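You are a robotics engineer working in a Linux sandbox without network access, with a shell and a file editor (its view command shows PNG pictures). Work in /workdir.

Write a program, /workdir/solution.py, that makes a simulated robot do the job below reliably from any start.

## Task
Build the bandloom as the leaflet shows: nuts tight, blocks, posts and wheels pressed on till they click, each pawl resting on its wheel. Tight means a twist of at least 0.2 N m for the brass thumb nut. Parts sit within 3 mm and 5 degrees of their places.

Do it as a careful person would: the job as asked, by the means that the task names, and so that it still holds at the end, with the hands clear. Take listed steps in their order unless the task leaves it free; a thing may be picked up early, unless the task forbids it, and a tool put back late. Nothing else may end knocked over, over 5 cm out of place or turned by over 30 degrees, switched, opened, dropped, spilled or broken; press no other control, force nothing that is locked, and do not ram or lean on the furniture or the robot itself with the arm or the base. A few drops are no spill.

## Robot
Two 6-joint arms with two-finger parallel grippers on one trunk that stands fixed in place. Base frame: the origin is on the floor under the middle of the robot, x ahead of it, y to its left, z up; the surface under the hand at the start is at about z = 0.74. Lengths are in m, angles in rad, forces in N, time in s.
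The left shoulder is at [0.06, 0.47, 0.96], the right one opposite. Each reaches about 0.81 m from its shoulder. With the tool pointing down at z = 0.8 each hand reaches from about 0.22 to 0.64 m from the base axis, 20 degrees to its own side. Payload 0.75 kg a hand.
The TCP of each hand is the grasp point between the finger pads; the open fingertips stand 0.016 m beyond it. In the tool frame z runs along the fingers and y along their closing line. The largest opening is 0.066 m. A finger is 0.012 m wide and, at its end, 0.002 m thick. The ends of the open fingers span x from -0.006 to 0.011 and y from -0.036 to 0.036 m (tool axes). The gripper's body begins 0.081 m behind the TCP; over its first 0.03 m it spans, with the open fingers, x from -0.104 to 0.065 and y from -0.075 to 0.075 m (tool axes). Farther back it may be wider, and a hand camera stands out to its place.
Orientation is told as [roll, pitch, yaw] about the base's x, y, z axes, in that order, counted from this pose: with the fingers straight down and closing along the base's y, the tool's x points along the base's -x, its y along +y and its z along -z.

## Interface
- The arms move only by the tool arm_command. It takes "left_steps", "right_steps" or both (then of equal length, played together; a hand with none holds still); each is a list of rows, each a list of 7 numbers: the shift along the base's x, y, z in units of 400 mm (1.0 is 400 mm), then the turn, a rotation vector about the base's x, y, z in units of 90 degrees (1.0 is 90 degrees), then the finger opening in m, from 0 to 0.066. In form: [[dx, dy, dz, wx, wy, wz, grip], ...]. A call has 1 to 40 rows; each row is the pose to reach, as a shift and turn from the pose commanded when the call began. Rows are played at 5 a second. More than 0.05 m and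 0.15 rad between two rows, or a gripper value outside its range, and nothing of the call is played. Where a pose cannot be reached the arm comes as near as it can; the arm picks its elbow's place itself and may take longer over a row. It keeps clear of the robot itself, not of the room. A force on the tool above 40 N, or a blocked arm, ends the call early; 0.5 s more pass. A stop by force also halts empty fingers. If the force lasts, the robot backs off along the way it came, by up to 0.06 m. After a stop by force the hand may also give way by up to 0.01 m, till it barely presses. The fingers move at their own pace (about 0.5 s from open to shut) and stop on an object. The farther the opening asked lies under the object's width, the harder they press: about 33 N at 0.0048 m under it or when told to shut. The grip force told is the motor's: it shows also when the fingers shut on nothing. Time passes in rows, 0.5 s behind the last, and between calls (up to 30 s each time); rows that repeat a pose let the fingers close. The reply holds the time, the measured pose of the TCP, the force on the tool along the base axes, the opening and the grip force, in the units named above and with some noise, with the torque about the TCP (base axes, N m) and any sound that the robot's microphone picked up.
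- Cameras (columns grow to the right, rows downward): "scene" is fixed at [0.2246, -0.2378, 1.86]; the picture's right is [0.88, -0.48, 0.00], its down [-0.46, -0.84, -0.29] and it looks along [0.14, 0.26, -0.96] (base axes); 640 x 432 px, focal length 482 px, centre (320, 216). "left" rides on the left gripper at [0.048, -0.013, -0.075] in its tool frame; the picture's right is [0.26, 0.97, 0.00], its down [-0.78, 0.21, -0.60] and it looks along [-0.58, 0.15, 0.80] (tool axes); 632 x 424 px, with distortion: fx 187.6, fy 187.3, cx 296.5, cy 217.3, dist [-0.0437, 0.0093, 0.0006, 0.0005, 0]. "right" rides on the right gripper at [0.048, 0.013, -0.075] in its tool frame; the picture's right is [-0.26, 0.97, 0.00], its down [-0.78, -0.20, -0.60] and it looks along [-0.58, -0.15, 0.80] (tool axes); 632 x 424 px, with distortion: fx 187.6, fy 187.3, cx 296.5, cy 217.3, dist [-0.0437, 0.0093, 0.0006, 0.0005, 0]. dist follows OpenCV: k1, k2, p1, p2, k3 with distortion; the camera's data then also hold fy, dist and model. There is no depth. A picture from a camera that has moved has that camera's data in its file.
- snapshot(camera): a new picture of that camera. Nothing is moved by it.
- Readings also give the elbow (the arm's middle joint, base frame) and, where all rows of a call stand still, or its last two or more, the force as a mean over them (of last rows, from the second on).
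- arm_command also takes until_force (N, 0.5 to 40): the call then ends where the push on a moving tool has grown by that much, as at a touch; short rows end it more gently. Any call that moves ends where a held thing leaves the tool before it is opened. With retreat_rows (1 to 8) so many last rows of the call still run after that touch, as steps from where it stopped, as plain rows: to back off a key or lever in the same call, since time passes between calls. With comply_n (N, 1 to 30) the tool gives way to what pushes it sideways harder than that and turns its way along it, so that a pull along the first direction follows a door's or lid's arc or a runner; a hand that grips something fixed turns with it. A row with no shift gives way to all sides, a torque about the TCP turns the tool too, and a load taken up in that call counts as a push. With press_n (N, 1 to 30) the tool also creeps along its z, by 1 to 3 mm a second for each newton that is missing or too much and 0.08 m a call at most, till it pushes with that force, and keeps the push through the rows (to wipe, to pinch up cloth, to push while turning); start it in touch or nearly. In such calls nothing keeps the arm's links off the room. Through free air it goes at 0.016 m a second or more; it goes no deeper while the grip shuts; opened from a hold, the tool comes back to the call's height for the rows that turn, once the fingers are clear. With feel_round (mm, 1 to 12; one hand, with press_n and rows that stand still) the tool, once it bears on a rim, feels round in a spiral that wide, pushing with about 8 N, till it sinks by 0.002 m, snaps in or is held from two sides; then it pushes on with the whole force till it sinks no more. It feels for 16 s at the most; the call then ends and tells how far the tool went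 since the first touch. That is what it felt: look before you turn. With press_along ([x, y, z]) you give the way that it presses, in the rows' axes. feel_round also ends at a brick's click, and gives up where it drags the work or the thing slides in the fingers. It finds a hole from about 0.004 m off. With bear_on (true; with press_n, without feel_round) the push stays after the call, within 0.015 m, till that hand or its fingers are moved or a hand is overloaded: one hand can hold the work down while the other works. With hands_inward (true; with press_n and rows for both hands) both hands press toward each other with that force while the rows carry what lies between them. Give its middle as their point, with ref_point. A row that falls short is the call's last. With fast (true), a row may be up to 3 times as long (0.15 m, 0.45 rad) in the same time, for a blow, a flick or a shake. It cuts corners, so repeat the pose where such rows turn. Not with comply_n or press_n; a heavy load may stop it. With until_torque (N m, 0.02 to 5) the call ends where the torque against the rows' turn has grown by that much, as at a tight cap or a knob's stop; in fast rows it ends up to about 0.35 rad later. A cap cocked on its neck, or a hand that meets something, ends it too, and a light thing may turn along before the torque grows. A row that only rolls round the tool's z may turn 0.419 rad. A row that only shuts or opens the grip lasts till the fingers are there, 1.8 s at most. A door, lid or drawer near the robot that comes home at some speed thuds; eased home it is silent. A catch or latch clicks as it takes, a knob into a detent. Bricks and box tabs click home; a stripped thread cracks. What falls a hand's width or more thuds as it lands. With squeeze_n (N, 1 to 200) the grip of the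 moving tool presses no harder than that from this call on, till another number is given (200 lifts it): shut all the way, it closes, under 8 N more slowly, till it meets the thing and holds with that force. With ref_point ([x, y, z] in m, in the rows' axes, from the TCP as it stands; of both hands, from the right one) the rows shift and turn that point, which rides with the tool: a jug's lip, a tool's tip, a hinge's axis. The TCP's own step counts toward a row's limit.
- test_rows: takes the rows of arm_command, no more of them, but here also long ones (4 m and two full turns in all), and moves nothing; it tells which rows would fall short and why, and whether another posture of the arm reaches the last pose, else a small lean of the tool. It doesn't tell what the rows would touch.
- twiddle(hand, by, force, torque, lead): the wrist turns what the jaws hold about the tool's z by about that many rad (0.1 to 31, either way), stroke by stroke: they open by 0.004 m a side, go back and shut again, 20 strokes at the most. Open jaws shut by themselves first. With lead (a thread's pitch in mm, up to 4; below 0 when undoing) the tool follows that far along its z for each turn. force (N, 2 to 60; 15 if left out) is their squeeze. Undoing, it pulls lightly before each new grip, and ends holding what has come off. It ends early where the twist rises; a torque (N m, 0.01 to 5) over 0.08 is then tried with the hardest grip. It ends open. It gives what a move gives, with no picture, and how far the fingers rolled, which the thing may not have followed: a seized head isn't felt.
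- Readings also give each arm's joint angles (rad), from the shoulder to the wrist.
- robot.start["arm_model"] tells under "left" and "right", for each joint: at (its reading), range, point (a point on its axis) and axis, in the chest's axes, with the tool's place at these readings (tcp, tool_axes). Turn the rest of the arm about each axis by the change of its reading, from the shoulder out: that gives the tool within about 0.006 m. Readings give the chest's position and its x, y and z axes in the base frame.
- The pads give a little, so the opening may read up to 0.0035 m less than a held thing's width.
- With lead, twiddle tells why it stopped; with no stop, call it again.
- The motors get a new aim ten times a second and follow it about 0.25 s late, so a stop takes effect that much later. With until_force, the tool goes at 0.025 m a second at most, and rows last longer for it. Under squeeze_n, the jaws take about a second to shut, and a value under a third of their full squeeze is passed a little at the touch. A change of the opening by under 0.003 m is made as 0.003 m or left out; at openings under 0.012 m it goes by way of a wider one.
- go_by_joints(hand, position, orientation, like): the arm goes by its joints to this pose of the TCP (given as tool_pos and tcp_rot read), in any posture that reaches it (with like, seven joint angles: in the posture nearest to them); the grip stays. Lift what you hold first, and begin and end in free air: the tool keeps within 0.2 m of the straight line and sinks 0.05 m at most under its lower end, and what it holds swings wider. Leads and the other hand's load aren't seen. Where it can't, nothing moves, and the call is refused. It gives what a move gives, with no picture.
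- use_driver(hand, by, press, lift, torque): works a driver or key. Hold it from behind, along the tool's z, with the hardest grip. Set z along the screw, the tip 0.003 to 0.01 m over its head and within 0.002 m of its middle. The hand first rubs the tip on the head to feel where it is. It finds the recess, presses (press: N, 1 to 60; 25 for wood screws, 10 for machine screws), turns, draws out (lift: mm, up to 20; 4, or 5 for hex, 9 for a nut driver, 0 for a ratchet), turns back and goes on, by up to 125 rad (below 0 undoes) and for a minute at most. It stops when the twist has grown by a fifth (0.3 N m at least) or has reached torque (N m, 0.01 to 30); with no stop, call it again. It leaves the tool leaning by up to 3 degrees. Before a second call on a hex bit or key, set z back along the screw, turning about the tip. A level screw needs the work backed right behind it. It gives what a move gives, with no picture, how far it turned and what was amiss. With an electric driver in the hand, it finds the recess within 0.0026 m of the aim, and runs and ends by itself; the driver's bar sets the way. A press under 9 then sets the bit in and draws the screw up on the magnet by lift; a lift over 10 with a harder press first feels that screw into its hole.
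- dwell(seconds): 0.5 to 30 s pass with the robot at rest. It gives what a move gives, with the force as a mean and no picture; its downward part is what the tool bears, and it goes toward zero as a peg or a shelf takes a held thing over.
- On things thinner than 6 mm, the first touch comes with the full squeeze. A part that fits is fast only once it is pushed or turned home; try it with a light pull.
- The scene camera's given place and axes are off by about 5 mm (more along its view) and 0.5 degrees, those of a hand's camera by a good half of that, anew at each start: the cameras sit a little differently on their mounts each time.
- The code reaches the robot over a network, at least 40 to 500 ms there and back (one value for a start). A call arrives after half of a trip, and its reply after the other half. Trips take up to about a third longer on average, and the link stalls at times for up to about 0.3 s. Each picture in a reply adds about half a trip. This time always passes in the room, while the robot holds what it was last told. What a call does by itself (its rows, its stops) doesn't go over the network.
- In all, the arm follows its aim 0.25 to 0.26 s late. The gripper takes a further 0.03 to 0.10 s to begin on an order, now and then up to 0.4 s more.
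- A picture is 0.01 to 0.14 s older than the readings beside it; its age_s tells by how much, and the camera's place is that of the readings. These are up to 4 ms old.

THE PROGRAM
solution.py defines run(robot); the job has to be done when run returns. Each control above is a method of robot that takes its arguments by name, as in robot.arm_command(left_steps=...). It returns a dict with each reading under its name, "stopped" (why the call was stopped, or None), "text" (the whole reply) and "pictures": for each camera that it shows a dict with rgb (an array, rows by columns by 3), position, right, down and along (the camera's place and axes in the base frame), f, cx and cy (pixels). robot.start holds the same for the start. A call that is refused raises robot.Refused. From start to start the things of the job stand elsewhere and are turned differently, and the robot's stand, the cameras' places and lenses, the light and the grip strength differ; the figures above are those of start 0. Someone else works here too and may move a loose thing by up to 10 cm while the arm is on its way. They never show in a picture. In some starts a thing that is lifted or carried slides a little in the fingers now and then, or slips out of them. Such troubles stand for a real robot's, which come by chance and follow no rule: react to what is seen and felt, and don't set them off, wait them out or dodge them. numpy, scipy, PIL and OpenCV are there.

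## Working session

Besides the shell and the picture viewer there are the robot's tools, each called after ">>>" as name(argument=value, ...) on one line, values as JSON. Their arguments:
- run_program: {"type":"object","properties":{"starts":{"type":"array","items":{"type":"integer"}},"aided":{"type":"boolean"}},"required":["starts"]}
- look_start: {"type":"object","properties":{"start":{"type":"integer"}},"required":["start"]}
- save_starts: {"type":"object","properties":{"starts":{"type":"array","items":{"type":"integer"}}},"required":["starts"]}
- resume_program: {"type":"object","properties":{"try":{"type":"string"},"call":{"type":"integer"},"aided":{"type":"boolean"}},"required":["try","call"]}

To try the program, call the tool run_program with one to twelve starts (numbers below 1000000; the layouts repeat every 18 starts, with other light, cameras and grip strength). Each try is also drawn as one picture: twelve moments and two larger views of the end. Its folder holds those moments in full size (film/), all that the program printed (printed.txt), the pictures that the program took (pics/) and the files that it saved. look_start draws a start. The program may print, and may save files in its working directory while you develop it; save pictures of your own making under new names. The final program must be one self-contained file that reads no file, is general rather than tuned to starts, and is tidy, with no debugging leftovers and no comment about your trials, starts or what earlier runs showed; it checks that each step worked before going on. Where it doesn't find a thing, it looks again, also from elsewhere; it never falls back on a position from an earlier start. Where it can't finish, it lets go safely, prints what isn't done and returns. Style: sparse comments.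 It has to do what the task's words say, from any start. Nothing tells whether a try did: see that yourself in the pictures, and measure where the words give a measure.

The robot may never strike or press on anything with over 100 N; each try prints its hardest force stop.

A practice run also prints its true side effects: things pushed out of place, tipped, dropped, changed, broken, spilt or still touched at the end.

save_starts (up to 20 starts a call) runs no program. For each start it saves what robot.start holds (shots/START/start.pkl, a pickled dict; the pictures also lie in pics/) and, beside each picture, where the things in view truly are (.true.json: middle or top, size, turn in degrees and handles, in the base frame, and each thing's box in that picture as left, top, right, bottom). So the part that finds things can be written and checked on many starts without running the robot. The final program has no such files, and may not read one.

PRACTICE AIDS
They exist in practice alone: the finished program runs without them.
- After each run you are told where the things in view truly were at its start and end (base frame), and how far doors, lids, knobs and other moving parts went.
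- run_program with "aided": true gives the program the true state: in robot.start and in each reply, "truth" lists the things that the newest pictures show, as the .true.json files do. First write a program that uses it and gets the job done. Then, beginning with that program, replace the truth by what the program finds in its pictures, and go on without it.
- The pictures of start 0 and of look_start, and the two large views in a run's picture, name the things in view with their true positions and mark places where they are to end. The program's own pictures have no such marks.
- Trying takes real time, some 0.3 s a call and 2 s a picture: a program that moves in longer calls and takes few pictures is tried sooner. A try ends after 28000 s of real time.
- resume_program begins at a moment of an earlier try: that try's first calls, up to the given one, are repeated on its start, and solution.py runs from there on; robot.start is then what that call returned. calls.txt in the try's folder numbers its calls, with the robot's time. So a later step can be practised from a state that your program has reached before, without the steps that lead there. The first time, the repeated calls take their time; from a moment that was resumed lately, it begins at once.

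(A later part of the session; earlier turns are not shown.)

View /workdir/pics/leaflet.png

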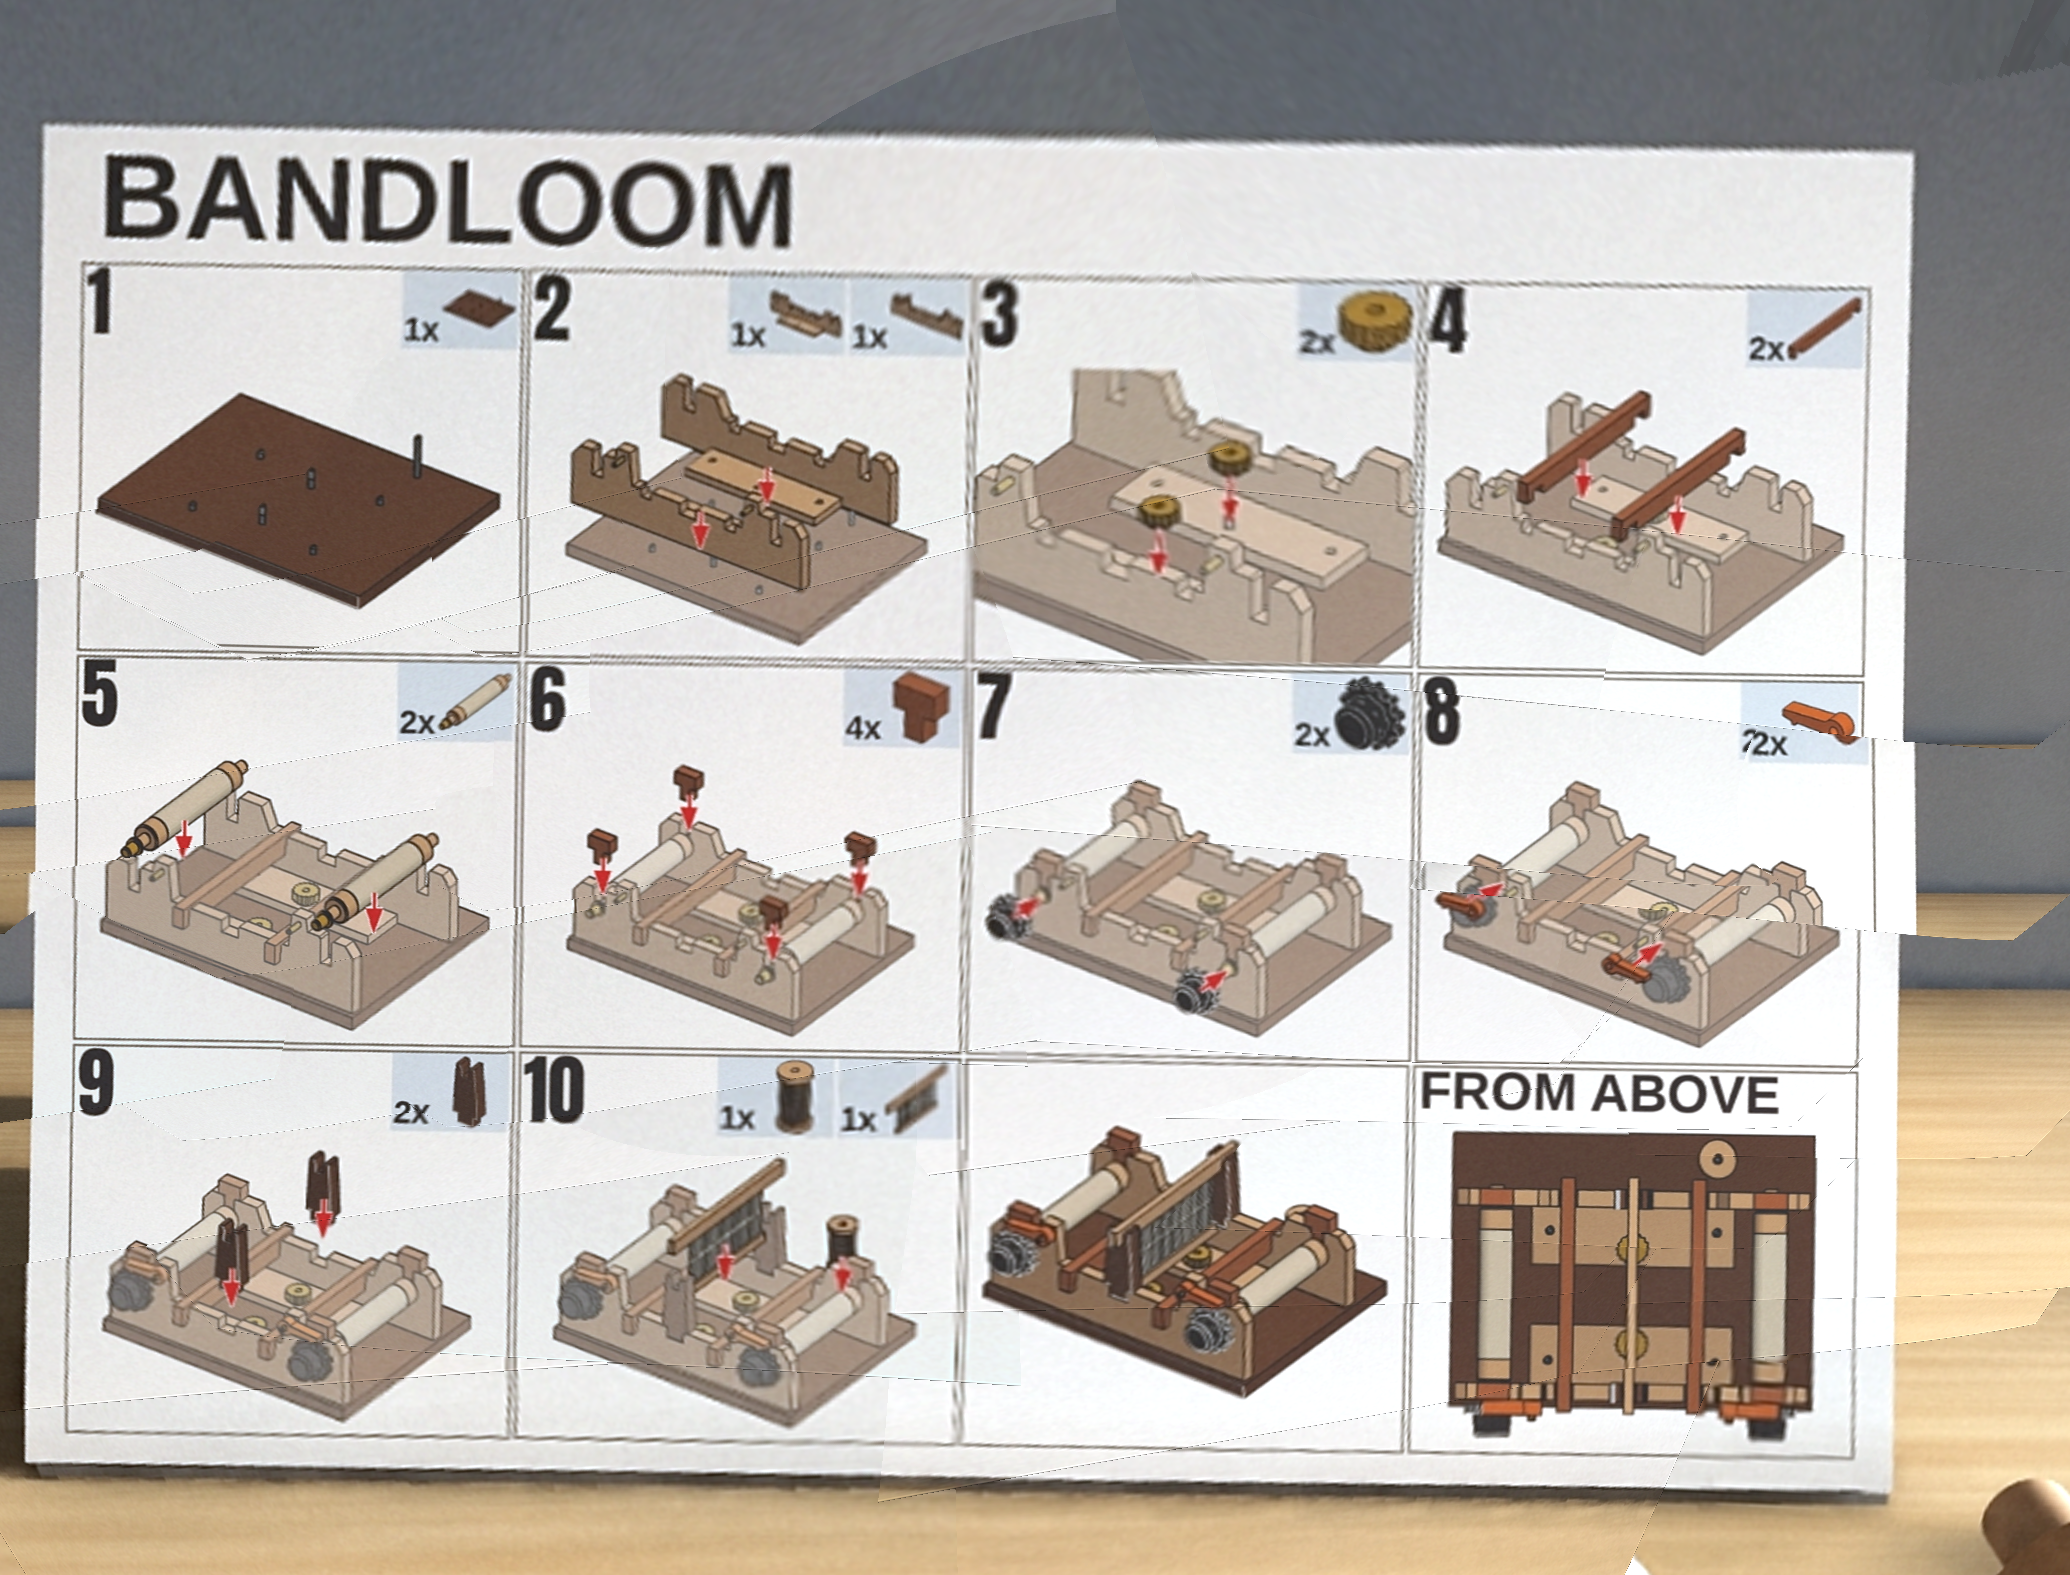

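```bash
cd /workdir && cat src/e_calibrate.py src/f_find.py
```

```text
# ---------------------------------------------------------------- calibration

WOBBLE, FLAT = (0.0006, 0.0025), (0.02, 0.02, 0.0002, 0.0005, 0.0005, 0.05)


def tones(rgb):
    """Redness against blue and against green, and brightness."""
    r, g, b = np.moveaxis(np.log(rgb + np.float32(8)), -1, 0)
    return np.stack([r - b, r - g, (r + g + b) / 3], -1)


def find_slab(scene, kind, level, middle, reach, yaws, inward, slide=0.0):
    """The flat rectangular thing near `middle` whose tones step by `inward` across its rim."""
    def scores(options):
        T = kind.resting(kind.ups[0], options[:, 2], options[:, :2], level).astype(np.float32)
        inner, outer = (scene.project(apply(T, np.float32(rim + normal * d))) for d in (-width, width))
        return (np.tanh(sample(tone, inner) - sample(tone, outer)) * ~scene.covered.ravel()[scene.cells(inner)]).mean(1)

    tone, (a, b, _) = cv2.blur(tones(scene.rgb) @ np.float32(inward), (3, 3)), kind.shape.hi - kind.shape.middle
    s = np.linspace(-0.95, 0.95, 14)[:, None]
    normal = np.repeat([EX, -EX, EY, -EY], len(s), 0)
    rim = kind.shape.middle + normal * (a, b, 0) + np.concatenate([s * b * EY] * 2 + [s * a * EX] * 2)
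    best = np.r_[middle, np.mean(yaws)]
    for span, step, width in ((np.r_[reach, np.ptp(yaws) / 2], (0.012, 0.012, 0.04), 0.012), ((0.012, 0.012, 0.04), (0.002, 0.002, 0.006), 0.004)):
        options = best + grid(*[np.arange(-r, r + d / 2, d) for r, d in zip(span, step)])
        best = options[np.argmax(np.concatenate([scores(part) for part in np.array_split(options, 30)]))]
    poses = kind.resting(kind.ups[0], best[2], best[:2], level) @ pose(p=grid([0], np.arange(-slide, slide + 0.005, 0.01), [0]))
    shifts = grid(*[np.arange(-0.004, 0.0041, 0.002)] * 2, [0])
    i, j = best_of(edge_scores(scene, kind.shape, poses, shifts, 1, 400))
    thing = Thing(kind, moved(poses[i], shifts[j]))
    adjust([(scene, thing)], [[thing]], spread((0.005, 0.005, 0, 0, 0, 0.02)), (2, 1.5, 1))
    return thing


def fit_mount(arm, views):
    """Finds how the camera sits on the hand from the fingers in its pictures."""
    copies, pairs, score = [copy.copy(v) for v in views if v.gap > 0.06][:4], [], 0
    places, shifts = grid(*[np.arange(-0.009, 0.01, 0.003)] * 3), grid(*[(-0.001, 0, 0.001)] * 3)
    for v in copies:
        v.T, v.covered, v.maps = arm.mount, np.zeros_like(v.covered), {}
        for shape, T in hand_solids(np.eye(4), v.gap)[1:]:
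            pairs.append((v, Thing(LIMBS[shape], T)))
            score += edge_scores(v, shape, moved(T, places), shifts, 3, 60)
    i, j = best_of(score)
    for v in copies:
        v.T = moved(arm.mount, -places[i] - shifts[j])
    adjust(pairs, [copies], spread((0.003, 0.004)), (5, 4, 3, 3, 2, 2, 1.5, 1.5, 1))
    arm.errors[12:18] = arm.usual[12:18] = diff(copies[0].T, arm.mount)


def sensitivity(arm, views):
    """How the views' poses change with each of the arm's errors."""
    q = np.array([v.q for v in views])
    T = arm.camera(q)
    return np.stack([diff(arm.camera(q, arm.errors + d), T).ravel() * 1e4 for d in np.eye(len(SPREAD)) * 1e-4], 1)


def align_roughly(arm, views, scene, mat, base):
    """Fits the arm's errors so that its pictures, laid out on the table, are like the scene camera's."""
    cell, shape = 0.006, (72, 176)
    ground = apply(mat.T, (grid(*map(np.arange, shape), [0]) - (35.5, 87.5, 0)) * cell)
    ground[:, 2] = level_at([mat, base], ground)
    model, known = tones(sample(scene.rgb, scene.project(ground))), scene.open_to(ground)
    loose = SPREAD + 0.015 * np.isin(np.arange(len(SPREAD)), (6, 7, 11))
    for blur in (4, 4, 4, 3, 3, 3, 2, 2, 2, 1.4, 1.4, 1, 1, 1):
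        H, b = np.diag(loose ** -2), (arm.usual - arm.errors) / loose ** 2
        for v, J in zip(views, sensitivity(arm, views).reshape(len(views), 6, -1)):
            v.T = arm.camera(v.q)
            ray = ground - v.T[:3, 3]
            seen = (known & v.open_to(ground) & (unit(ray) @ v.T[:3, 2] > 0.35)) * unit(ray)[:, 2] ** 2
            layers = np.c_[tones(sample(v.rgb, v.project(ground))), model, np.ones(len(ground))] * seen[:, None]
            layers = cv2.GaussianBlur(layers.reshape(shape + (7,)).astype(np.float32), (0, 0), blur)
            layers = layers[..., :6] / (layers[..., 6:] + 1e-6)
            layers -= np.average(layers.reshape(-1, 6), 0, seen + 1e-9)
            layers *= np.tile((1, 1, 0.6), 2) / np.sqrt(np.average(layers.reshape(-1, 6) ** 2, 0, seen + 1e-9) + 1e-4)
            i = np.flatnonzero(seen)[::3]
            slope = np.stack(np.gradient(layers[..., :3] + layers[..., 3:], 2 * cell, axis=(0, 1)), -1).reshape(-1, 3, 2)[i] @ mat.T[:3, :2].T
            slope[..., 2] = -(slope * ray[i, None]).sum(-1) / ray[i, 2:]
            A = np.concatenate([slope, np.cross(ray[i, None], slope)], -1).reshape(-1, 6)
            r = (layers[..., :3] - layers[..., 3:]).reshape(-1, 3)[i]
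            w = np.repeat(seen[i] / (0.15 + (r * r).sum(1)), 3) * 0.3 / blur ** 2
            H += J.T @ (A.T * w) @ A @ J
            b += J.T @ A.T @ (w * r.ravel())
        arm.errors += 1.3 * np.linalg.solve(H, b)
    for v in views:
        v.T = arm.camera(v.q)


def calibrate(arms, views, scene, marks, scenery, sigmas):
    """Fits the arms' errors, the views and the things in `marks` to one another."""
    owned = [[v for v in views if v.arm is arm] for arm in arms]
    models = [sensitivity(arm, own) for arm, own in zip(arms, owned)]
    priors = [(J * SPREAD ** 2) @ J.T + spread(*[WOBBLE] * len(own)) for J, own in zip(models, owned)]
    offsets = [np.concatenate([diff(v.T, arm.camera(v.q)) for v in own]) + J @ (arm.errors - arm.usual)
               for arm, own, J in zip(arms, owned, models)]
    prior = block_diag(*priors, spread((0.006, 0.01), *[FLAT if t.kind in (SHEET, PLATE, BASE) else (0.004, 0.05) for t in marks]))
    offset = np.concatenate(offsets + [diff(scene.T, scene.told), np.zeros(6 * len(marks))])
    views = sum(owned, []) + [scene]
    pairs = [(v, t) for v in views for t in marks if t.kind in (SHEET, PLATE, BASE) or norm(t.centre - v.T[:3, 3]) < 0.15 + 2 * t.shape.radius or v is scene]
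    x, _, fits = adjust(pairs, [[member] for member in views + marks], prior, sigmas, scenery, offset)
    for arm, J, C, part in zip(arms, models, priors, np.split(x, np.cumsum([len(J) for J in models]))):
        arm.errors = arm.usual + SPREAD ** 2 * (J.T @ np.linalg.solve(C, part))
    return fits


# ---------------------------------------------------------------- finding parts

CELL, LAYER = 0.003, 0.007


def level_at(things, xy):
    """The height of the table, the mat, the base or a flange on it at these places."""
    xy = np.asarray(xy)[..., :2]
    z = np.full(xy.shape[:-1], TABLE)
    for t in things:
        flange = t.kind in (PLAIN, EARED) and not t.in_hand and t.T[2, 2] > 0.999 and t.T[2, 3] > MAT + 0.01
        if flange or t.kind in (SHEET, PLATE, BASE):
            p, (lo, hi) = (xy - t.T[:2, 3]) @ t.T[:2, :2], FLANGE if flange else (t.shape.lo[:2], t.shape.hi[:2])
            z = np.where(((p > lo) & (p < hi)).all(-1), np.maximum(t.T[2, 3] + 0.0096 * flange, z), z)
    return z


def overlap(a, b):
    """How deep two things reach into one another."""
    apart = norm(apply(a.T, a.shape.middle) - apply(b.T, b.shape.middle)) - a.shape.radius - b.shape.radius
    if apart > 0:
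        return -apart
    a, b = sorted((a, b), key=lambda t: t.shape.radius)
    P = np.r_[a.shape.skin(0.004), [h.mean(0) for h in a.shape.hulls]]
    return -b.shape.distance(apply(inv(b.T) @ a.T, P)).min()


def best_views(views, thing, things, count):
    """The views that show the thing largest and clearest, with weights."""
    P = thing.shape.skin(thing.shape.radius / 2)
    P = apply(thing.T, P[::len(P) // 12 + 1] * 0.7 + thing.kind.centre * 0.3)
    rays = [P - v.T[:3, 3] for v in views]
    worth = np.array([np.minimum(v.f[0] / np.linalg.norm(ray, axis=1), 1300) * (unit(ray) @ v.T[:3, 2] > 0.4) * (0.5 - unit(ray)[:, 2]) * v.open_to(P)
                      for v, ray in zip(views, rays)])
    order = np.argsort(-worth.mean(1))[:2 * count]
    worth = np.array([worth[i] * views[i].open_to(P, in_front(views[i], thing, things)) for i in order])
    worth = worth.mean(1) * (worth > 0).mean(1)
    keep = [i for i in np.argsort(-worth)[:count] if worth[i] > 0]
    return [views[order[i]] for i in keep], worth[keep] / (worth[keep].sum() + 1e-9)


@functools.cache
def attitudes(kind, leaning, spacing):
    """Poses in which the kind lies on the level 0 with its centre over the origin: firmly, or in any way."""
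    ups = list(kind.ups if leaning else kind.ups[:max(kind.stands, 1)])
    for tilt in (0.33, 0.66) if leaning else ():
        for up, a in itertools.product(kind.ups, np.arange(0, 2 * PI, 0.35 / tilt)):
            u = swing(EZ, up) @ expm([tilt * np.cos(a), tilt * np.sin(a), 0]) @ EZ
            if (kind.same[:, :3, :3] @ u @ np.transpose(ups)).max() < np.cos(0.25):
                ups.append(u)
    poses = []
    for u in ups:
        span = 2 * PI / np.sum(kind.same[:, :3, :3] @ u @ u > 0.9999)
        yaws = np.linspace(0, span, int(span * kind.shape.radius / spacing) + 1 if span > 1 else 1, endpoint=False)
        poses.append(kind.resting(u, yaws, np.zeros((len(yaws), 2)), 0.0))
    return np.concatenate(poses)


def rate(thing, views, things):
    """Notes how well the pictures bear out the thing's edges, from 0 to 1."""
    total, count = 0.0, 0.0
    for v in views:
        e = Edges(v, thing.shape, thing.T, in_front(v, thing, things), not thing.in_hand)
        if len(e) > 2:
            good = e.match(*e.place(thing.T)[1:3], 1.3)[2]
            total, count = total + good @ (1 + e.outline) / 2, count + np.sum(1 + e.outline) / 2
    thing.fit = total / (count + 8)
    return thing.fit


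def fitted(thing, T, views, things, prior, sigmas=(3, 2.5, 2, 2, 1.5, 1.2), shape=None):
    """A copy of the thing, fitted to the views from the pose T on."""
    trial, things = copy.copy(thing), [t for t in things if t is not thing]
    trial.T, trial.shape = T, shape or thing.shape
    adjust([(v, trial) for v in views], [[trial]], prior, sigmas, things)
    rate(trial, views, things)
    return trial


def fittest(things):
    return max(things, key=lambda t: t.fit)


def sharpen(thing, views, things, prior):
    """Fits a toothed part anew, with its teeth."""
    for _ in range(2 if thing.kind.fine else 0):
        best = fittest(fitted(thing, T, views, things, prior, (3, 2.5, 2, 1.5, 1.2, 1), thing.kind.fine) for T in thing.T @ PHASES)
        thing.T, thing.fit = thing.kind.nearest(best.T, thing.T), best.fit


def refine(thing, views, things):
    found = fitted(thing, thing.T, views, things, spread((0.004, min(0.2, 0.008 / thing.shape.radius))))
    thing.T, thing.fit = found.T, found.fit
    return thing


def alike(kind, A, B, tolerance):
    return abs(apply(kind.nearest(A, B), kind.shape.corners) - apply(B, kind.shape.corners)).max() < tolerance


def seek(kind, poses, shifts, views, things, tries=4):
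    """The best fitting thing among these poses, all near one place, and shifts of them."""
    views, weights = best_views(views, Thing(kind, poses[0]), things, 5)
    if not views:
        return None
    scores = sum(w * edge_scores(v, kind.shape, poses, shifts, 2, 40 + int(250 * kind.shape.radius)) for v, w in zip(views, weights))
    tried, found = [], []
    for i in np.argsort(-scores.max(1))[:40]:
        T = moved(poses[i], shifts[np.argmax(scores[i])])
        if len(found) < tries and not any(alike(kind, T, U, 0.006) for U in tried):
            found.append(refine(Thing(kind, T), views, things))
            tried += [T, found[-1].T]
    return fittest(found)


def box_of(reach, step, heights=(0,)):
    across = np.arange(-reach, reach + step / 2, step)
    return grid(across, across, heights)


def rested(kind, T, things):
    """The pose near T in which the thing lies lowest on the table, the mat and the base."""
    centre, P = apply(T, kind.centre), apply(T, kind.shape.skin(kind.shape.radius / 8))
    P = P[P[:, 2] < P[:, 2].min() + 0.02]
    A = np.c_[np.ones(len(P)), (P - centre)[:, 1], (centre - P)[:, 0]]
    rise, a, b = linprog((1, 0, 0), -A, P[:, 2] - level_at(things, P), bounds=[(None, None)] + [(-0.3, 0.3)] * 2).x
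    return nudged(pose(p=centre), np.array([0, 0, rise, a, b, 0])) @ pose(p=-centre) @ T


def grey_of(view, things):
    """The mat's tones in this view, or as its camera last saw them."""
    mat, eye = things[0], view.arm or view
    P = apply(mat.T, grid(np.arange(-8, 9), np.arange(-21, 22), [0]) * 0.02)
    P = P[view.open_to(P, [t.solid for t in things[1:]]) & (unit(P - view.T[:3, 3]) @ view.T[:3, 2] > 0.4)]
    if len(P) > 20:
        eye.grey = np.median(tones(sample(view.rgb, view.project(P))), 0)
    return getattr(eye, 'grey', np.array([0, 0, 4.7]))


def colours(tone):
    """Two maps from tones that are relative to the mat's: red less yellow, and black."""
    warmth, green, light = np.moveaxis(tone, -1, 0)
    rose = green - 0.36 * warmth
    red = np.minimum(rose / 0.09 + 2.8 * (warmth - 0.45).clip(0), (warmth + 0.5 * light - 0.17) / 0.28)
    yellow = np.minimum(-rose / 0.09 - 0.35, (warmth - 0.33) / 0.22)
    return np.dstack([red.clip(0, 1) - yellow.clip(0, 1), (-light - warmth.clip(0)).clip(-1, 1)])


class Relief:
    """What the views agree on at each height over a part of the table: level edges (two layers), redness and darkness."""

    def __init__(self, views, things, lo, hi, top=0.09):
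        self.lo, self.things = np.array(lo), things
        self.size = X, Y = (np.ceil((hi - self.lo) / (4 * CELL)) * 4).astype(int)
        ground = np.float32(grid(np.arange(X), np.arange(Y), [0]) * CELL + np.r_[lo, 0]).reshape(X, Y, 3)
        level = np.float32(level_at(things, ground))
        ground = cv2.resize(ground, (Y // 4, X // 4), interpolation=cv2.INTER_AREA)
        sums = np.zeros((int(top / LAYER) + 1, 5, X, Y), np.float32)
        for v in views:
            picture = cv2.GaussianBlur(v.rgb.astype(np.float32), (0, 0), 0.8)
            hues, picture = colours(tones(picture) - grey_of(v, things)), np.sqrt(picture + 12) * 16
            for k, layer in enumerate(sums):
                ground[..., 2] = MAT + k * LAYER
                ray, (uv, flow) = ground - v.T[:3, 3], v.flow(ground.astype(float))
                far = np.linalg.norm(ray, axis=-1)
                w = v.open_to(ground.reshape(-1, 3)).reshape(far.shape) * (ray @ v.T[:3, 2] > 0.4 * far)
                w = w * np.minimum(v.f[0] / far, 900) * (ray[..., 2] / far) ** 2
                uv, flow, w = (cv2.resize(np.float32(x), (Y, X)) for x in (uv, flow[..., 2, :], w))
                uv += flow * (level - np.float32(MAT))[..., None]
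                seen, hue = (cv2.remap(np.float32(x), uv, None, cv2.INTER_LINEAR) for x in (picture, hues))
                gx, gy = cv2.Sobel(seen, -1, 0, 1, scale=1 / 8), cv2.Sobel(seen, -1, 1, 0, scale=1 / 8)
                a, b, c = (cv2.transform(x, np.full((1, 3), 1 / 3)) for x in (gx * gx, gy * gy, gx * gy))
                s = w * strength(0.6 * np.sqrt(a + b)) / (a + b + 1e-6)
                layer += [(b - a) * s, -2 * c * s, w * hue[..., 0], w * hue[..., 1], w]
        self.maps = sums[:, :4] / (sums[:, 4:] + 100)
        for layer in self.maps:
            layer[:2] = [cv2.GaussianBlur(x, (0, 0), 0.6) - cv2.blur(x, (13, 13)) for x in layer[:2]]
        for t in things:
            self.erase(t)

    def cells(self, P):
        return np.round(np.c_[P[:, :2] - self.lo, P[:, 2] - level_at(self.things, P)] / (CELL, CELL, LAYER)).astype(int)

    def erase(self, thing):
        """Takes a known thing's edges and colour out of the maps."""
        c = (self.cells(apply(thing.T, thing.shape.P))[:, None] + grid(*[(-1, 0, 1)] * 3)).reshape(-1, 3)
        x, y, z = c[((c >= 0) & (c < np.r_[self.size, len(self.maps)])).all(1)].T
        self.maps[z, :2, x, y] *= 0.2
        if thing.kind in KINDS + [LEAFLET]:
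            mask = np.zeros(self.size, np.uint8)
            for hull in thing.shape.hulls:
                cv2.fillConvexPoly(mask, cv2.convexHull(np.int32(self.cells(apply(thing.T, hull))[:, 1::-1])), 1)
            self.maps[:max(z, default=0) + 2, 0 if thing.kind is LEAFLET else 2:] *= 1 - cv2.dilate(mask, np.ones((3, 3)))

    def taps(self, kind, T, tint=1):
        """Where the maps should show the kind at the pose T: rows of x, y, height, map and weight."""
        s, (colour, weight, _) = kind.shape, LOOKS[kind]
        P, t = apply(T, s.P), s.T @ T[:3, :3].T
        total = np.cumsum(s.length * s.exposed * (abs(t[:, 2]) < 0.4) * np.where(np.maximum(s.N1 @ T[2, :3], s.N2 @ T[2, :3]) > 0.3, 1, 0.3))
        n = 24 + int(300 * s.radius)
        i = np.searchsorted(total, (np.arange(n) + 0.5) / n * total[-1])
        rows = [np.c_[P[i], np.full(n, k), w / n] for k, w in enumerate((t[i, 0] ** 2 - t[i, 1] ** 2, 2 * t[i, 0] * t[i, 1]))]
        Q = apply(T, s.skin(min(0.004, s.radius / 6)))
        Q = Q[np.argsort(-Q[:, 2])]
        spot, first = np.unique(np.round(Q[:, :2] / CELL), axis=0, return_index=True)
        around = (spot[:, None] + 2 * np.array([(1, 0), (-1, 0), (0, 1), (0, -1)])).reshape(-1, 2)
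        around = around[~np.isin(around @ (1000, 1), spot @ (1000, 1))]
        for R, w in ((Q[first] * (1, 1, 0.8), tint * weight), (np.c_[around * CELL, np.full(len(around), 0.005)], -0.5 * tint * weight)):
            R = R[np.linspace(0, len(R) - 1, n).astype(int)]
            rows.append(np.c_[R, np.full(n, colour), np.full(n, w / n)])
        return np.concatenate(rows)

    def support(self, thing):
        """How well the maps bear the thing out."""
        origin = thing.centre * (1, 1, 0) + level_at(self.things, thing.centre) * EZ
        rows = self.taps(thing.kind, moved(thing.T, -origin))
        x, y, z = np.round((rows[:, :3] + np.r_[origin[:2] - self.lo, 0]) / (CELL, CELL, LAYER)).astype(int).clip(0, np.r_[self.size, len(self.maps)] - 1).T
        return self.maps[z, rows[:, 3].astype(int), x, y] @ rows[:, 4]

    def places(self, kind, count, tint=1):
        """The poses of firm rest at which the maps show the kind best."""
        poses, (X, Y), n = attitudes(kind, False, 0.007), self.size, int(1.3 * kind.shape.radius / CELL) + 4
        maps = np.pad(self.maps, ((0, 0), (0, 0), (n, n), (n, n)))
        best, which = np.full((X, Y), -1, np.float32), np.zeros((X, Y), int)
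        for k, T in enumerate(poses):
            score, rows = np.zeros((X, Y), np.float32), self.taps(kind, T, tint)
            for (x, y, z, m), w in zip(np.round(rows[:, :4] / (CELL, CELL, LAYER, 1)).astype(int), rows[:, 4]):
                score = cv2.scaleAdd(maps[min(z, len(maps) - 1), m, n + x:n + x + X, n + y:n + y + Y], w, score)
            which[score > best], best = k, np.maximum(best, score)
        for _ in range(count):
            i, j = best_of(best)
            xy = self.lo + CELL * np.array([i, j])
            yield moved(poses[which[i, j]], np.r_[xy, level_at(self.things, xy)]), best[i, j]
            best[max(i - 4, 0):i + 5, max(j - 4, 0):j + 5] = -1


def variants(kind, T, things, leaning):
    """Poses and shifts to try for a thing that lies about at T."""
    centre = apply(T, kind.centre)
    if kind.shape.radius < 0.06:
        poses = moved(attitudes(kind, leaning, 0.005), centre * (1, 1, 0) + level_at(things, centre) * EZ)
        return poses, box_of(0.007, 0.0035, (-0.006, 0, 0.005, 0.01) if leaning else (-0.005, 0, 0.005))
    middle = pose(p=apply(T, kind.shape.middle))
    turns = turn(EZ, grid((0, PI) if len(kind.same) == 1 else (0,), (0, -0.025, 0.025)).sum(1))
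    poses = [rested(kind, U, things) for U in middle @ turns @ inv(middle) @ T]
    rolls = expm(np.multiply.outer((0, -0.07, 0.07) + (-0.15, 0.15) * leaning, T[:3, 0]))
    poses = np.concatenate([pose(rolls @ U[:3, :3], U[:3, 3]) for U in poses])
    return poses, grid(np.arange(-3, 4) * 0.004, np.arange(-4, 5) * 0.003, (-0.004, 0, 0.004)) @ turn(EZ, heading(T[:3, 0]))[:3, :3].T


def strain(thing, things):
    """How far the thing floats, or reaches into others."""
    P = apply(thing.T, thing.shape.skin(max(0.004, thing.shape.radius / 12)))
    return abs(max([(level_at(things, P) - P[:, 2]).max()] + [overlap(thing, t) for t in things if t is not thing and t.kind is not SHEET]))


def find(kinds, views, things, lo, hi, doubt=0.3, duds=()):
    """Adds to the things those of these kinds that they lack, as far as the views show them between two corners.

    duds are places where a find has come to nothing before.
    """
    def lacking(kind):
        return kind.count - sum(t.kind is kind for t in things)

    def judge(thing):
        clash = max(overlap(thing, t) for t in things if t.kind in KINDS) > 0.0035
        clash += 0.1 * sum(norm(thing.centre - p) < 0.012 for p in duds)
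        thing.merit = thing.fit + relief.support(thing) - 30 * max(strain(thing, things) - 0.0025, 0) - clash - LOOKS[thing.kind][2]
        log('option', thing.kind.name, thing.T, thing.fit, relief.support(thing), thing.merit)  #dbg
        return thing

    def accept(least):
        while options and max(t.merit for t in options) > least:
            thing = max(options, key=lambda t: t.merit)
            options.remove(thing)
            if lacking(thing.kind) > 0 and judge(thing).merit > least:
                things.append(thing)
                relief.erase(thing)

    relief, tried = Relief(views, things, lo, hi), set()
    options = [seek(kind, things[0].T[None] @ T, box_of(0.003, 0.003), views, things, 1) for kind in kinds for T in HOLDERS.get(kind, ())
               if lacking(kind) > 0 and ((lo < (things[0].T @ T)[:2, 3]) & (hi > (things[0].T @ T)[:2, 3])).all()]
    options = [judge(t) for t in options if t]
    accept(0)
    for leaning, extra, tint, least in ((False, 2, 1, 0.1), (True, 2, 1, 0), (True, 5, 1, -0.1), (True, 5, 0.15, -0.3))[:2 + 2 * (doubt > 0)]:
        for group in ((HEDDLE, BEAM, BRACE, PLAIN, EARED), (WHEEL, NUT, BOBBIN), (POST, BLOCK, PAWL)):
            for kind in (k for k in group if k in kinds and lacking(k) > 0):
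                for T, _ in relief.places(kind, lacking(kind) + extra * (1 + kind.round), tint):
                    key = (kind, leaning) + tuple(T.round(4).ravel())
                    thing = key not in tried and seek(kind, *variants(kind, T, things, leaning), views, things, 2 + leaning)
                    tried.add(key)
                    options += [judge(thing)] if thing else []
            accept(max(least, -doubt))
```

```bash
cd /workdir && cat src/g_room.py src/h_plan.py
```

```text
# ---------------------------------------------------------------- room to move

TURRET = [(115, 830), (115, 875), (85, 875), (85, 1020)]
TRUNK = Shape().block((0.0, 175), (-600, 600), (TABLE / MM, 830)).lathe(TURRET, at_mm(60, 470)).lathe(TURRET, at_mm(60, -470)).done()


@functools.cache
def tiles(shape):
    """The shape's surface points sorted into small patches: where each begins, its middle and its radius."""
    P = shape.skin(0.003 if shape.radius < 0.17 else 0.006 if shape.radius < 0.21 else 0.02).astype(np.float32)
    which = np.unique(np.floor(P / max(0.03, shape.radius / 5)), axis=0, return_inverse=True)[1].ravel()
    P, first = P[np.argsort(which)], np.cumsum(np.r_[0, np.bincount(which)])
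    lo, hi = np.minimum.reduceat(P, first[:-1]), np.maximum.reduceat(P, first[:-1])
    return P, first, (lo + hi) / 2, np.linalg.norm(hi - lo, axis=1) / 2


class Room:
    """The table, the things on it and any other solids, as obstacles; nothing is to go below the floor."""

    def __init__(self, things, solids=(), floor=TABLE):
        self.things, self.floor, self.patches = things, floor, []
        solids = [t.solid for t in things if t.kind is not SHEET] + list(solids) + [(TRUNK, np.eye(4))]
        for shape, T in solids:
            P, first = apply(np.float32(T), tiles(shape)[0]), tiles(shape)[1].tolist()
            self.patches += [P[i:j] for i, j in zip(first, first[1:])]
        self.middles = np.concatenate([apply(T, tiles(shape)[2]) for shape, T in solids])
        self.radii = np.concatenate([tiles(shape)[3] for shape, _ in solids])

    def clearance(self, solids, cap=0.02, ground=True):
        """The least distance of the (shape, pose) pairs from the obstacles, if it is under the cap."""
        for shape, T in solids:
            P = apply(T, shape.corners)
            if ground and P[:, 2].min() < self.floor + 0.03 + cap:
                cap = min(cap, (P[:, 2] - level_at(self.things, P).clip(self.floor)).min())
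            M = (self.middles - T[:3, 3]) @ T[:3, :3]
            near = np.flatnonzero(np.maximum(shape.lo - M, M - shape.hi).max(1) < self.radii + cap)
            near = near[shape.distance(M[near]) < self.radii[near] + cap] if len(near) > 4 else near
            if len(near) and cap > 0:
                cap = min(cap, float(shape.distance((np.concatenate([self.patches[i] for i in near]) - T[:3, 3]) @ T[:3, :3]).min()))
        return cap


def lowest(solids):
    return min(apply(T, shape.corners)[:, 2].min() for shape, T in solids)


def raised(arm, q, height):
    """Joint angles near q with the hand and what it holds at least so high."""
    T = arm.tool(q)
    rise = max(0.0, height - lowest(arm.solids(q)))
    inward = unit((arm.shoulder - T[:3, 3]) * (1, 1, 0))
    options = arm.joints(moved(T, rise * EZ + np.arange(12)[:, None] * 0.01 * inward))
    options = options[(slack(options) > 0) & (abs(options - q).max(1) < 1.2)]
    return options[0] if len(options) else q - 2.2 * rise * np.eye(6)[1]


def route(arm, goal, room):
    """Joint waypoints to the goal that keep clear of the room and carry nothing beyond the table's edge, or None."""
    def length(a, b):
        return abs(b - a) @ (0.6, 0.6, 0.5, 0.15, 0.25, 0.15)

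    def clear(a, b):
        for s in np.random.default_rng(0).permutation(np.linspace(0, 1, int(length(a, b) / 0.02) + 2)):
            q = a + s * (b - a)
            solids, here = arm.solids(q), arm.tool(q)[:3, 3]
            need = min([margin] + [c + 0.25 * norm(here - p) for c, p in ends])
            if room.clearance(solids[:-1], need) < need or (arm.held and here[0] < edge):
                return False
        return True

    def shortened(path):
        if len(path) < 3:
            return path
        i = next((i for i in range(len(path) - 1, 1, -1) if clear(path[0], path[i])), 1)
        return path[:1] + shortened(path[i:])

    ends = [(room.clearance(arm.solids(q)[:-1]), arm.tool(q)[:3, 3]) for q in (arm.q, goal)]
    if ends[1][0] < 0 or slack(goal) < 0:
        return None
    ends = [(min(c, 0.7 * c) - 0.001, p) for c, p in ends]
    edge = min([room.things[0].T[0, 3] - 0.19] + [p[0] - 0.04 for _, p in ends])
    for margin, height in itertools.product((0.015, 0.01), (0, 0.8, 0.84, 0.88, 0.92)):
        a, b = (raised(arm, q, height) for q in (arm.q, goal))
        path = [arm.q, a] + [raised(arm, a + (b - a) * s, height) for s in (0.33, 0.67) if height] + [b, goal]
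        if all(map(clear, path, path[1:])):
            return shortened(path)[1:]
    rng, trees = np.random.default_rng(1), ([[arm.q]], [[goal]])
    for attempt in range(1200):
        own, far = trees[attempt % 2], trees[1 - attempt % 2]
        path = own[int(len(own) * rng.random() ** 0.5)]
        T = arm.tool(path[-1])
        step = rng.normal(0, (0.03, 0.03, 0.02, 0.1, 0.1, 0.1)) + np.r_[rng.exponential(0.025) * EZ - rng.exponential(0.025) * T[:3, 2], 0, 0, 0]
        q = arm.joints(nudged(T, step * rng.random())) if rng.random() < 0.6 else path[-1] + (far[0][0] - path[-1]) * rng.exponential(0.25, 6)
        if slack(q) > 0 and length(q, path[-1]) < 0.6 and clear(path[-1], q):
            own.append(path + [q])
            link = min(far, key=lambda other: length(other[-1], q))
            if clear(q, link[-1]):
                return shortened((own[-1] + link[::-1])[::1 - 2 * (attempt % 2)])[1:]
    return None


# ---------------------------------------------------------------- planning grasps

TIP = np.array([3.9, 0, 15.8]) * MM
BITES = {0.002: 0.5, 0.005: 0.1, 0.009: 0.0}
SPARE, BACK = 0.005, 0.035
PRESSED = BLOCK, POST, WHEEL
WEDGE = Shape().solid(np.concatenate([FINGERS[0].hulls[0] / MM + (0, y, 0) for y in (0, SPARE / MM)])).done()
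WEDGE_EDGES = np.concatenate([np.linspace(a, b, 10) for a, b in (((9, 0, 16), (17, 5, -27)), ((-1, 0, 16), (-16, 4, -27)),
                                                                 ((9, 7, 16), (17, 25, -27)), ((-1, 7, 16), (-16, 23, -27)))]) * MM
PALM_POINTS = np.float32(np.r_[grid((-25, 28), (-75, -35, 35, 75), [-70]), grid((-118, -70), (-24, 24), [-88]), grid([67], (-25, 25), [-70])] * MM)
MEETINGS = [(np.array([0.37 + x, -0.07 + y, z]), expm(w)) for z in (0.87, 0.91, 0.95)
            for x, y, w in ((0, 0, (0, 0, 0)), (0, -0.04, (0.3, 0, 0)), (0, 0, (0, -0.4, 0)), (0, 0, (0, 0.4, 0)), (0, 0, (-0.3, 0, 0)),
                            (0, 0, (0, 0, 0.4)), (0, 0, (0, 0, -0.4)))]


class Goal:
    """Where a part belongs in the base's frame, and the way it goes in and how deep.

    play is how far it may stand out when it is let go, out and spin tell how it was last seen to stand.
    """

    def __init__(self, kind, T, depth, way=-EZ):
        self.kind, self.T, self.depth, self.way = kind, T, depth * MM, way
        self.thing, self.done, self.clicked, self.presses, self.out, self.spin = None, False, False, 0, 0.0, 0.0
        self.play = {NUT: 0.008, BLOCK: 0.009, HEDDLE: 0.008}.get(kind, 0.0045)

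    def admits(self, T):
        """Whether a part at this pose in the base's frame is in its place, or as far in as it gets before it is driven home."""
        off = diff(self.kind.nearest(T, self.T), self.T).reshape(2, 3)
        (aside, tilt), (self.out, self.spin) = np.linalg.norm(np.cross(off, self.way), axis=1), -off @ self.way
        log('say', '  placed', mm(off), self.kind.name)  #dbg
        return (aside < 0.003 and tilt * self.kind.shape.radius < 0.005 and abs(self.spin) < 0.25
                and -0.003 < self.out < (0.009 if self.kind in (NUT, PAWL, *PRESSED) else 0.003))

    def station(self, planner, base, room):
        way = base.T[:3, :3] @ self.way
        station = Station(planner, self.poses(base), room, -way * (self.depth + 0.006), way, {NUT: 100, BLOCK: 3, POST: 3}.get(self.kind, 0.6))
        station.cost[..., planner.widths < 0.02] += np.inf if self.kind is NUT else 0
        return station

    def poses(self, base):
        """The poses in which the part may be let go: a pawl raised, the bobbin half way down its spindle."""
        turns = turn(EZ, np.radians([45, 30, 60, 72])) if self.kind is PAWL else self.kind.same
        return base.T @ self.T @ at_mm(z=22 * (self.kind is BOBBIN)) @ turns


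def goals():
    """The parts' places, in the leaflet's order."""
    across, ends, sides = turn(EZ, PI / 2), (-1, 1), (1, -1)
    return [Goal(PLAIN, at_mm(0, MID + 82) @ turn(EZ, PI), 21), Goal(EARED, at_mm(0, MID - 82), 21),
            *[Goal(NUT, at_mm(0, MID + 40 * s, 16.6), 11.2) for s in sides],
            *[Goal(BRACE, at_mm(55 * e, MID, 30) @ across, 20) for e in ends],
            *[Goal(BEAM, at_mm(115 * e, MID, 51) @ UPRIGHT, 30) for e in ends],
            *[Goal(BLOCK, at_mm(115 * e, MID + 82 * s, 74.8), 17.3) for s in sides for e in ends],
            *[Goal(WHEEL, at_mm(115 * e, MID - 92.5, 51) @ UPRIGHT, 14.6, EY) for e in ends],
            *[Goal(PAWL, at_mm(82 * e, MID - 96.5, 79.5) @ UPRIGHT @ turn(EY, PI * (e < 0)), 16.5, EY) for e in ends],
            *[Goal(POST, at_mm(0, MID + 82 * s, 49.8), 11.7) for s in sides],
            Goal(BOBBIN, at_mm(70, 95.6, 27.5), 24), Goal(HEDDLE, at_mm(0, MID, 99.2) @ across, 14)]


@functools.cache
def grasps(kind):
    """Tool poses in the part's frame, one for each set that its symmetry makes alike, with their widths and costs."""
    rows, skin, tip = [], kind.shape.skin(0.003), TIP * (0.2 if kind is NUT else 0.8, 1, 1)
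    for (p, axis, width), (bite, cost) in itertools.product(kind.pinches, BITES.items()):
        poses = (pose(swing(EY, axis), p) @ turn(EY, np.arange(24) * PI / 12)[:, None] @ HALF_TURN @ pose(p=bite * EZ - tip)).reshape(-1, 4, 4)
        lever = norm(np.cross(kind.centre - p, axis))
        for G in poses:
            P = apply(inv(G), skin)
            P[:, 1] = abs(P[:, 1])
            if PALM.distance(P[::4]).min() > 0.01 and FINGERS[0].distance(P - (width / 2 + 0.002) * EY).min() > 0.0008:
                rows.append((G, width, cost + 150 * kind.mass * lever))
    G, widths, costs = map(np.array, zip(*rows))
    copies = np.unique((kind.same[:, None] @ G).reshape(-1, 16).round(4) + 0.0, axis=0, return_inverse=True)[1].reshape(-1, len(G))
    keep = np.sort(np.unique(copies.min(0), return_index=True)[1])
    return G[keep], widths[keep], costs[keep]


def tightness(gap):
    return np.where(gap > 0.001, 0.3 * (0.004 / np.clip(gap, 0.001, 0.01)) ** 2 - 0.048, np.inf)


def awkwardness(q):
    """A cost for joints near their limits."""
    room = slack(q)
    return np.where(room > 0.02, 0.03 / np.clip(room, 0.02, 0.3) - 0.1, np.inf)


class Station:
    """What each arm's grasps cost for a part at any of some poses; `entry` leads out of its place.

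    The costs are first guessed, and raised by a check for collisions when a plan relies on them.
    """

    def __init__(self, planner, poses, room, entry, way=-EZ, strictness=0.4, skews=(0,)):
        self.planner, self.room, self.entry = planner, room, entry
        self.poses, skews = np.tile(poses, (len(skews), 1, 1)), np.repeat(skews, len(poses))
        self.tools = self.poses[:, None] @ planner.grasps @ (pose(p=TIP) @ turn(EX, skews) @ pose(p=-TIP))[:, None]
        self.cost, self.checked = np.full((2,) + self.tools.shape[:2], np.inf), set()
        s, g = np.nonzero(self.tools[..., 2, 2] < -0.2)
        T = self.tools[s, g]
        tips = WEDGE_EDGES[::10] + planner.widths[g, None, None] / 2 * EY
        tips = apply(T, np.concatenate([tips, tips * (1, -1, 1)], 1))
        height = (tips[..., 2] - level_at(room.things, tips)).min(1)
        cost = np.where(height > 0.0005, 0.0003 / height.clip(0.0005, 0.003) - 0.1, np.inf) + strictness * angle(T[:, :3, 2], way) ** 2
        cost += 8 * abs(skews[s])
        for a, arm in enumerate(planner.arms):
            q = arm.joints(np.array([T, moved(T, entry), T @ shift(z=-BACK)]))
            self.cost[a, s, g] = cost + awkwardness(q).max(0) + np.where(abs(q - q[0]).max((0, 2)) < 1, 0, np.inf)

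    def best(self, a, g):
        """The poses of the part and of the tool."""
        s = np.argmin(self.cost[a, :, g])
        return self.poses[s], self.tools[s, g]

    def confirm(self, a, g):
        s = np.argmin(self.cost[a, :, g])
        if (a, s, g) in self.checked:
            return True
        T, arm, width = self.tools[s, g], self.planner.arms[a], self.planner.widths[g]
        hand = hand_solids(T, width + 2 * SPARE)
        gap = self.room.clearance(hand[1:] + hand_solids(T, width)[1:] + hand_solids(moved(T, self.entry * 0.7), width)[1:], 0.01, False)
        bulk = [(PALM, T), (PALM, moved(T, self.entry * 1.4)), (PALM, T @ shift(z=-BACK)), (FOREARM, arm.frames(arm.joints(T))[1])]
        gap = min(gap, self.room.clearance(bulk, 0.015) - 0.005) if gap > 0 else gap
        self.cost[a, s, g] += tightness(gap)
        self.checked.add((a, s, g))
        return False


class Planner:
    """Finds chains of grasps that bring a part from one station to another, passing it from hand to hand on the way.

    If the part is held, that grasp is added as the last one. Grasps like the shunned ones cost more.
    """

    def __init__(self, arms, kind, room, shunned):
        self.arms, self.kind, self.room, self.skip = arms, kind, room, 4 * len(shunned) % len(MEETINGS)
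        self.grasps, self.widths, self.own = grasps(kind)
        for G in shunned:
            self.own = self.own + 0.8 * np.exp(-(((kind.same[:, None] @ self.grasps - G) * (2, 2, 2, 80)) ** 2).sum((2, 3)).min(0))
        self.holding = np.full((2, len(self.own) + 1), np.inf)
        for a, arm in enumerate(arms):
            if arm.held:
                self.grasps, self.widths, self.own = np.r_[self.grasps, [inv(arm.hold)]], np.r_[self.widths, arm.width], np.r_[self.own, 0]
                self.holding[a, -1] = 0
        self.copies = kind.same[::1 + kind.round]
        facing = self.grasps[:, :3, 2] @ np.swapaxes((self.copies[:, None] @ self.grasps)[..., :3, 2], 1, 2)
        self.passes, self.which, self.meetings = np.float32(self.passing(facing).min(0)), {}, {}

    @staticmethod
    def passing(facing):
        """The least cost of a handover, from the cosine of the angle between the hands."""
        return np.where((facing < 0.7) & (facing > -0.9), 2 + 0.5 * (facing + 0.3) ** 2, np.inf)

    def check_fingers(self, g):
        """Raises the costs of handovers from this grasp by how near the fingers come."""
        T = np.float32(inv(self.grasps[g]) @ self.copies[:, None] @ self.grasps)
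        cost = self.passing(T[..., 2, 2])
        s, h = np.nonzero(np.isfinite(cost) & (T[..., 2, 2] > -0.15))
        cost[s, h] += tightness(PALM.distance(apply(T[s, h], PALM_POINTS).reshape(-1, 3)).reshape(len(s), -1).min(1, initial=1) - 0.011)
        s, h = np.nonzero(cost < np.inf)
        P = np.float32(WEDGE_EDGES + self.widths[h, None, None] / 2 * EY)
        P = apply(T[s, h], np.concatenate([P, P * np.float32([1, -1, 1])], 1))
        P[..., 1] = abs(P[..., 1]) - self.widths[g] / 2
        cost[s, h] += 2 * tightness(WEDGE.distance(P.reshape(-1, 3)).reshape(P.shape[:2]).min(1, initial=1) - 0.001)
        self.passes[g] = self.passes[:, g] = np.maximum(self.passes[g], cost.min(0))
        self.which[g] = cost.argmin(0)

    def meeting(self, a, g, h):
        """A pose of the part in which arm a can pass it on, and the other hand's pose in the part's frame; or None."""
        tools = [self.grasps[g], self.copies[self.which[g][h]] @ self.grasps[h]]
        solids = [s for G, i in zip(tools, (g, h)) for s in hand_solids(G, self.widths[i] + 2 * SPARE)]
        if PALM.distance(apply(inv(tools[0]) @ tools[1], PALM.skin(0.012))).min() < 0.012:
            return None
        up, left = -unit(tools[0][:3, 2] + tools[1][:3, 2]), unit(tools[1][:3, 2] - tools[0][:3, 2]) * self.arms[a].sign
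        frame = inv(pose(np.array([np.cross(left, up), left, up]).T, self.kind.centre))
        for p, R in MEETINGS[self.skip:] + MEETINGS[:self.skip]:
            T = pose(R, p) @ frame
            if (all(slack(self.arms[i].joints(T @ G @ shift(z=-d))) > 0.1 for i, G in zip((a, 1 - a), tools) for d in (0, BACK))
                    and self.room.clearance([(shape, T @ U) for shape, U in solids + [(self.kind.shape, np.eye(4))]], 0.03) >= 0.03):
                return T, tools[1]
        return None

    def confirm(self, a, g, h):
        if g not in self.which:
            return self.check_fingers(g)
        if (a, g, h) not in self.meetings:
            self.meetings[a, g, h] = self.meeting(a, g, h)
        if not self.meetings[a, g, h]:
            self.passes[g, h] = np.inf
        return self.meetings[a, g, h]

    def chain(self, start, end, limit=12):
        """The cost and the (arm, grasp) links of the cheapest chain; without a start it begins with the grasp that holds."""
        for _ in range(3000):
            first, ahead = start.cost.min(1) if start else self.holding, [np.float32(end.cost.min(1) + self.own)]
            while len(ahead) < 4 and min(limit, (first + ahead).min()) > first.min() + ahead[0].min() + 2 * len(ahead):
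                ahead.append((self.passes + ahead[-1][::-1, None]).min(2) + np.float32(self.own))
            total = first + ahead
            n, a, g = best_of(-total)
            if not total[n, a, g] < limit:
                break
            links = [(a, g)]
            for rest in ahead[:n][::-1]:
                links.append((1 - a, np.argmin(self.passes[g] + rest[1 - a])))
                a, g = links[-1]
            if all([not start or start.confirm(*links[0]), end.confirm(a, g)]) and all(self.confirm(*p, q[1]) for p, q in zip(links, links[1:])):
                return total.min(), links
        return np.inf, []
```

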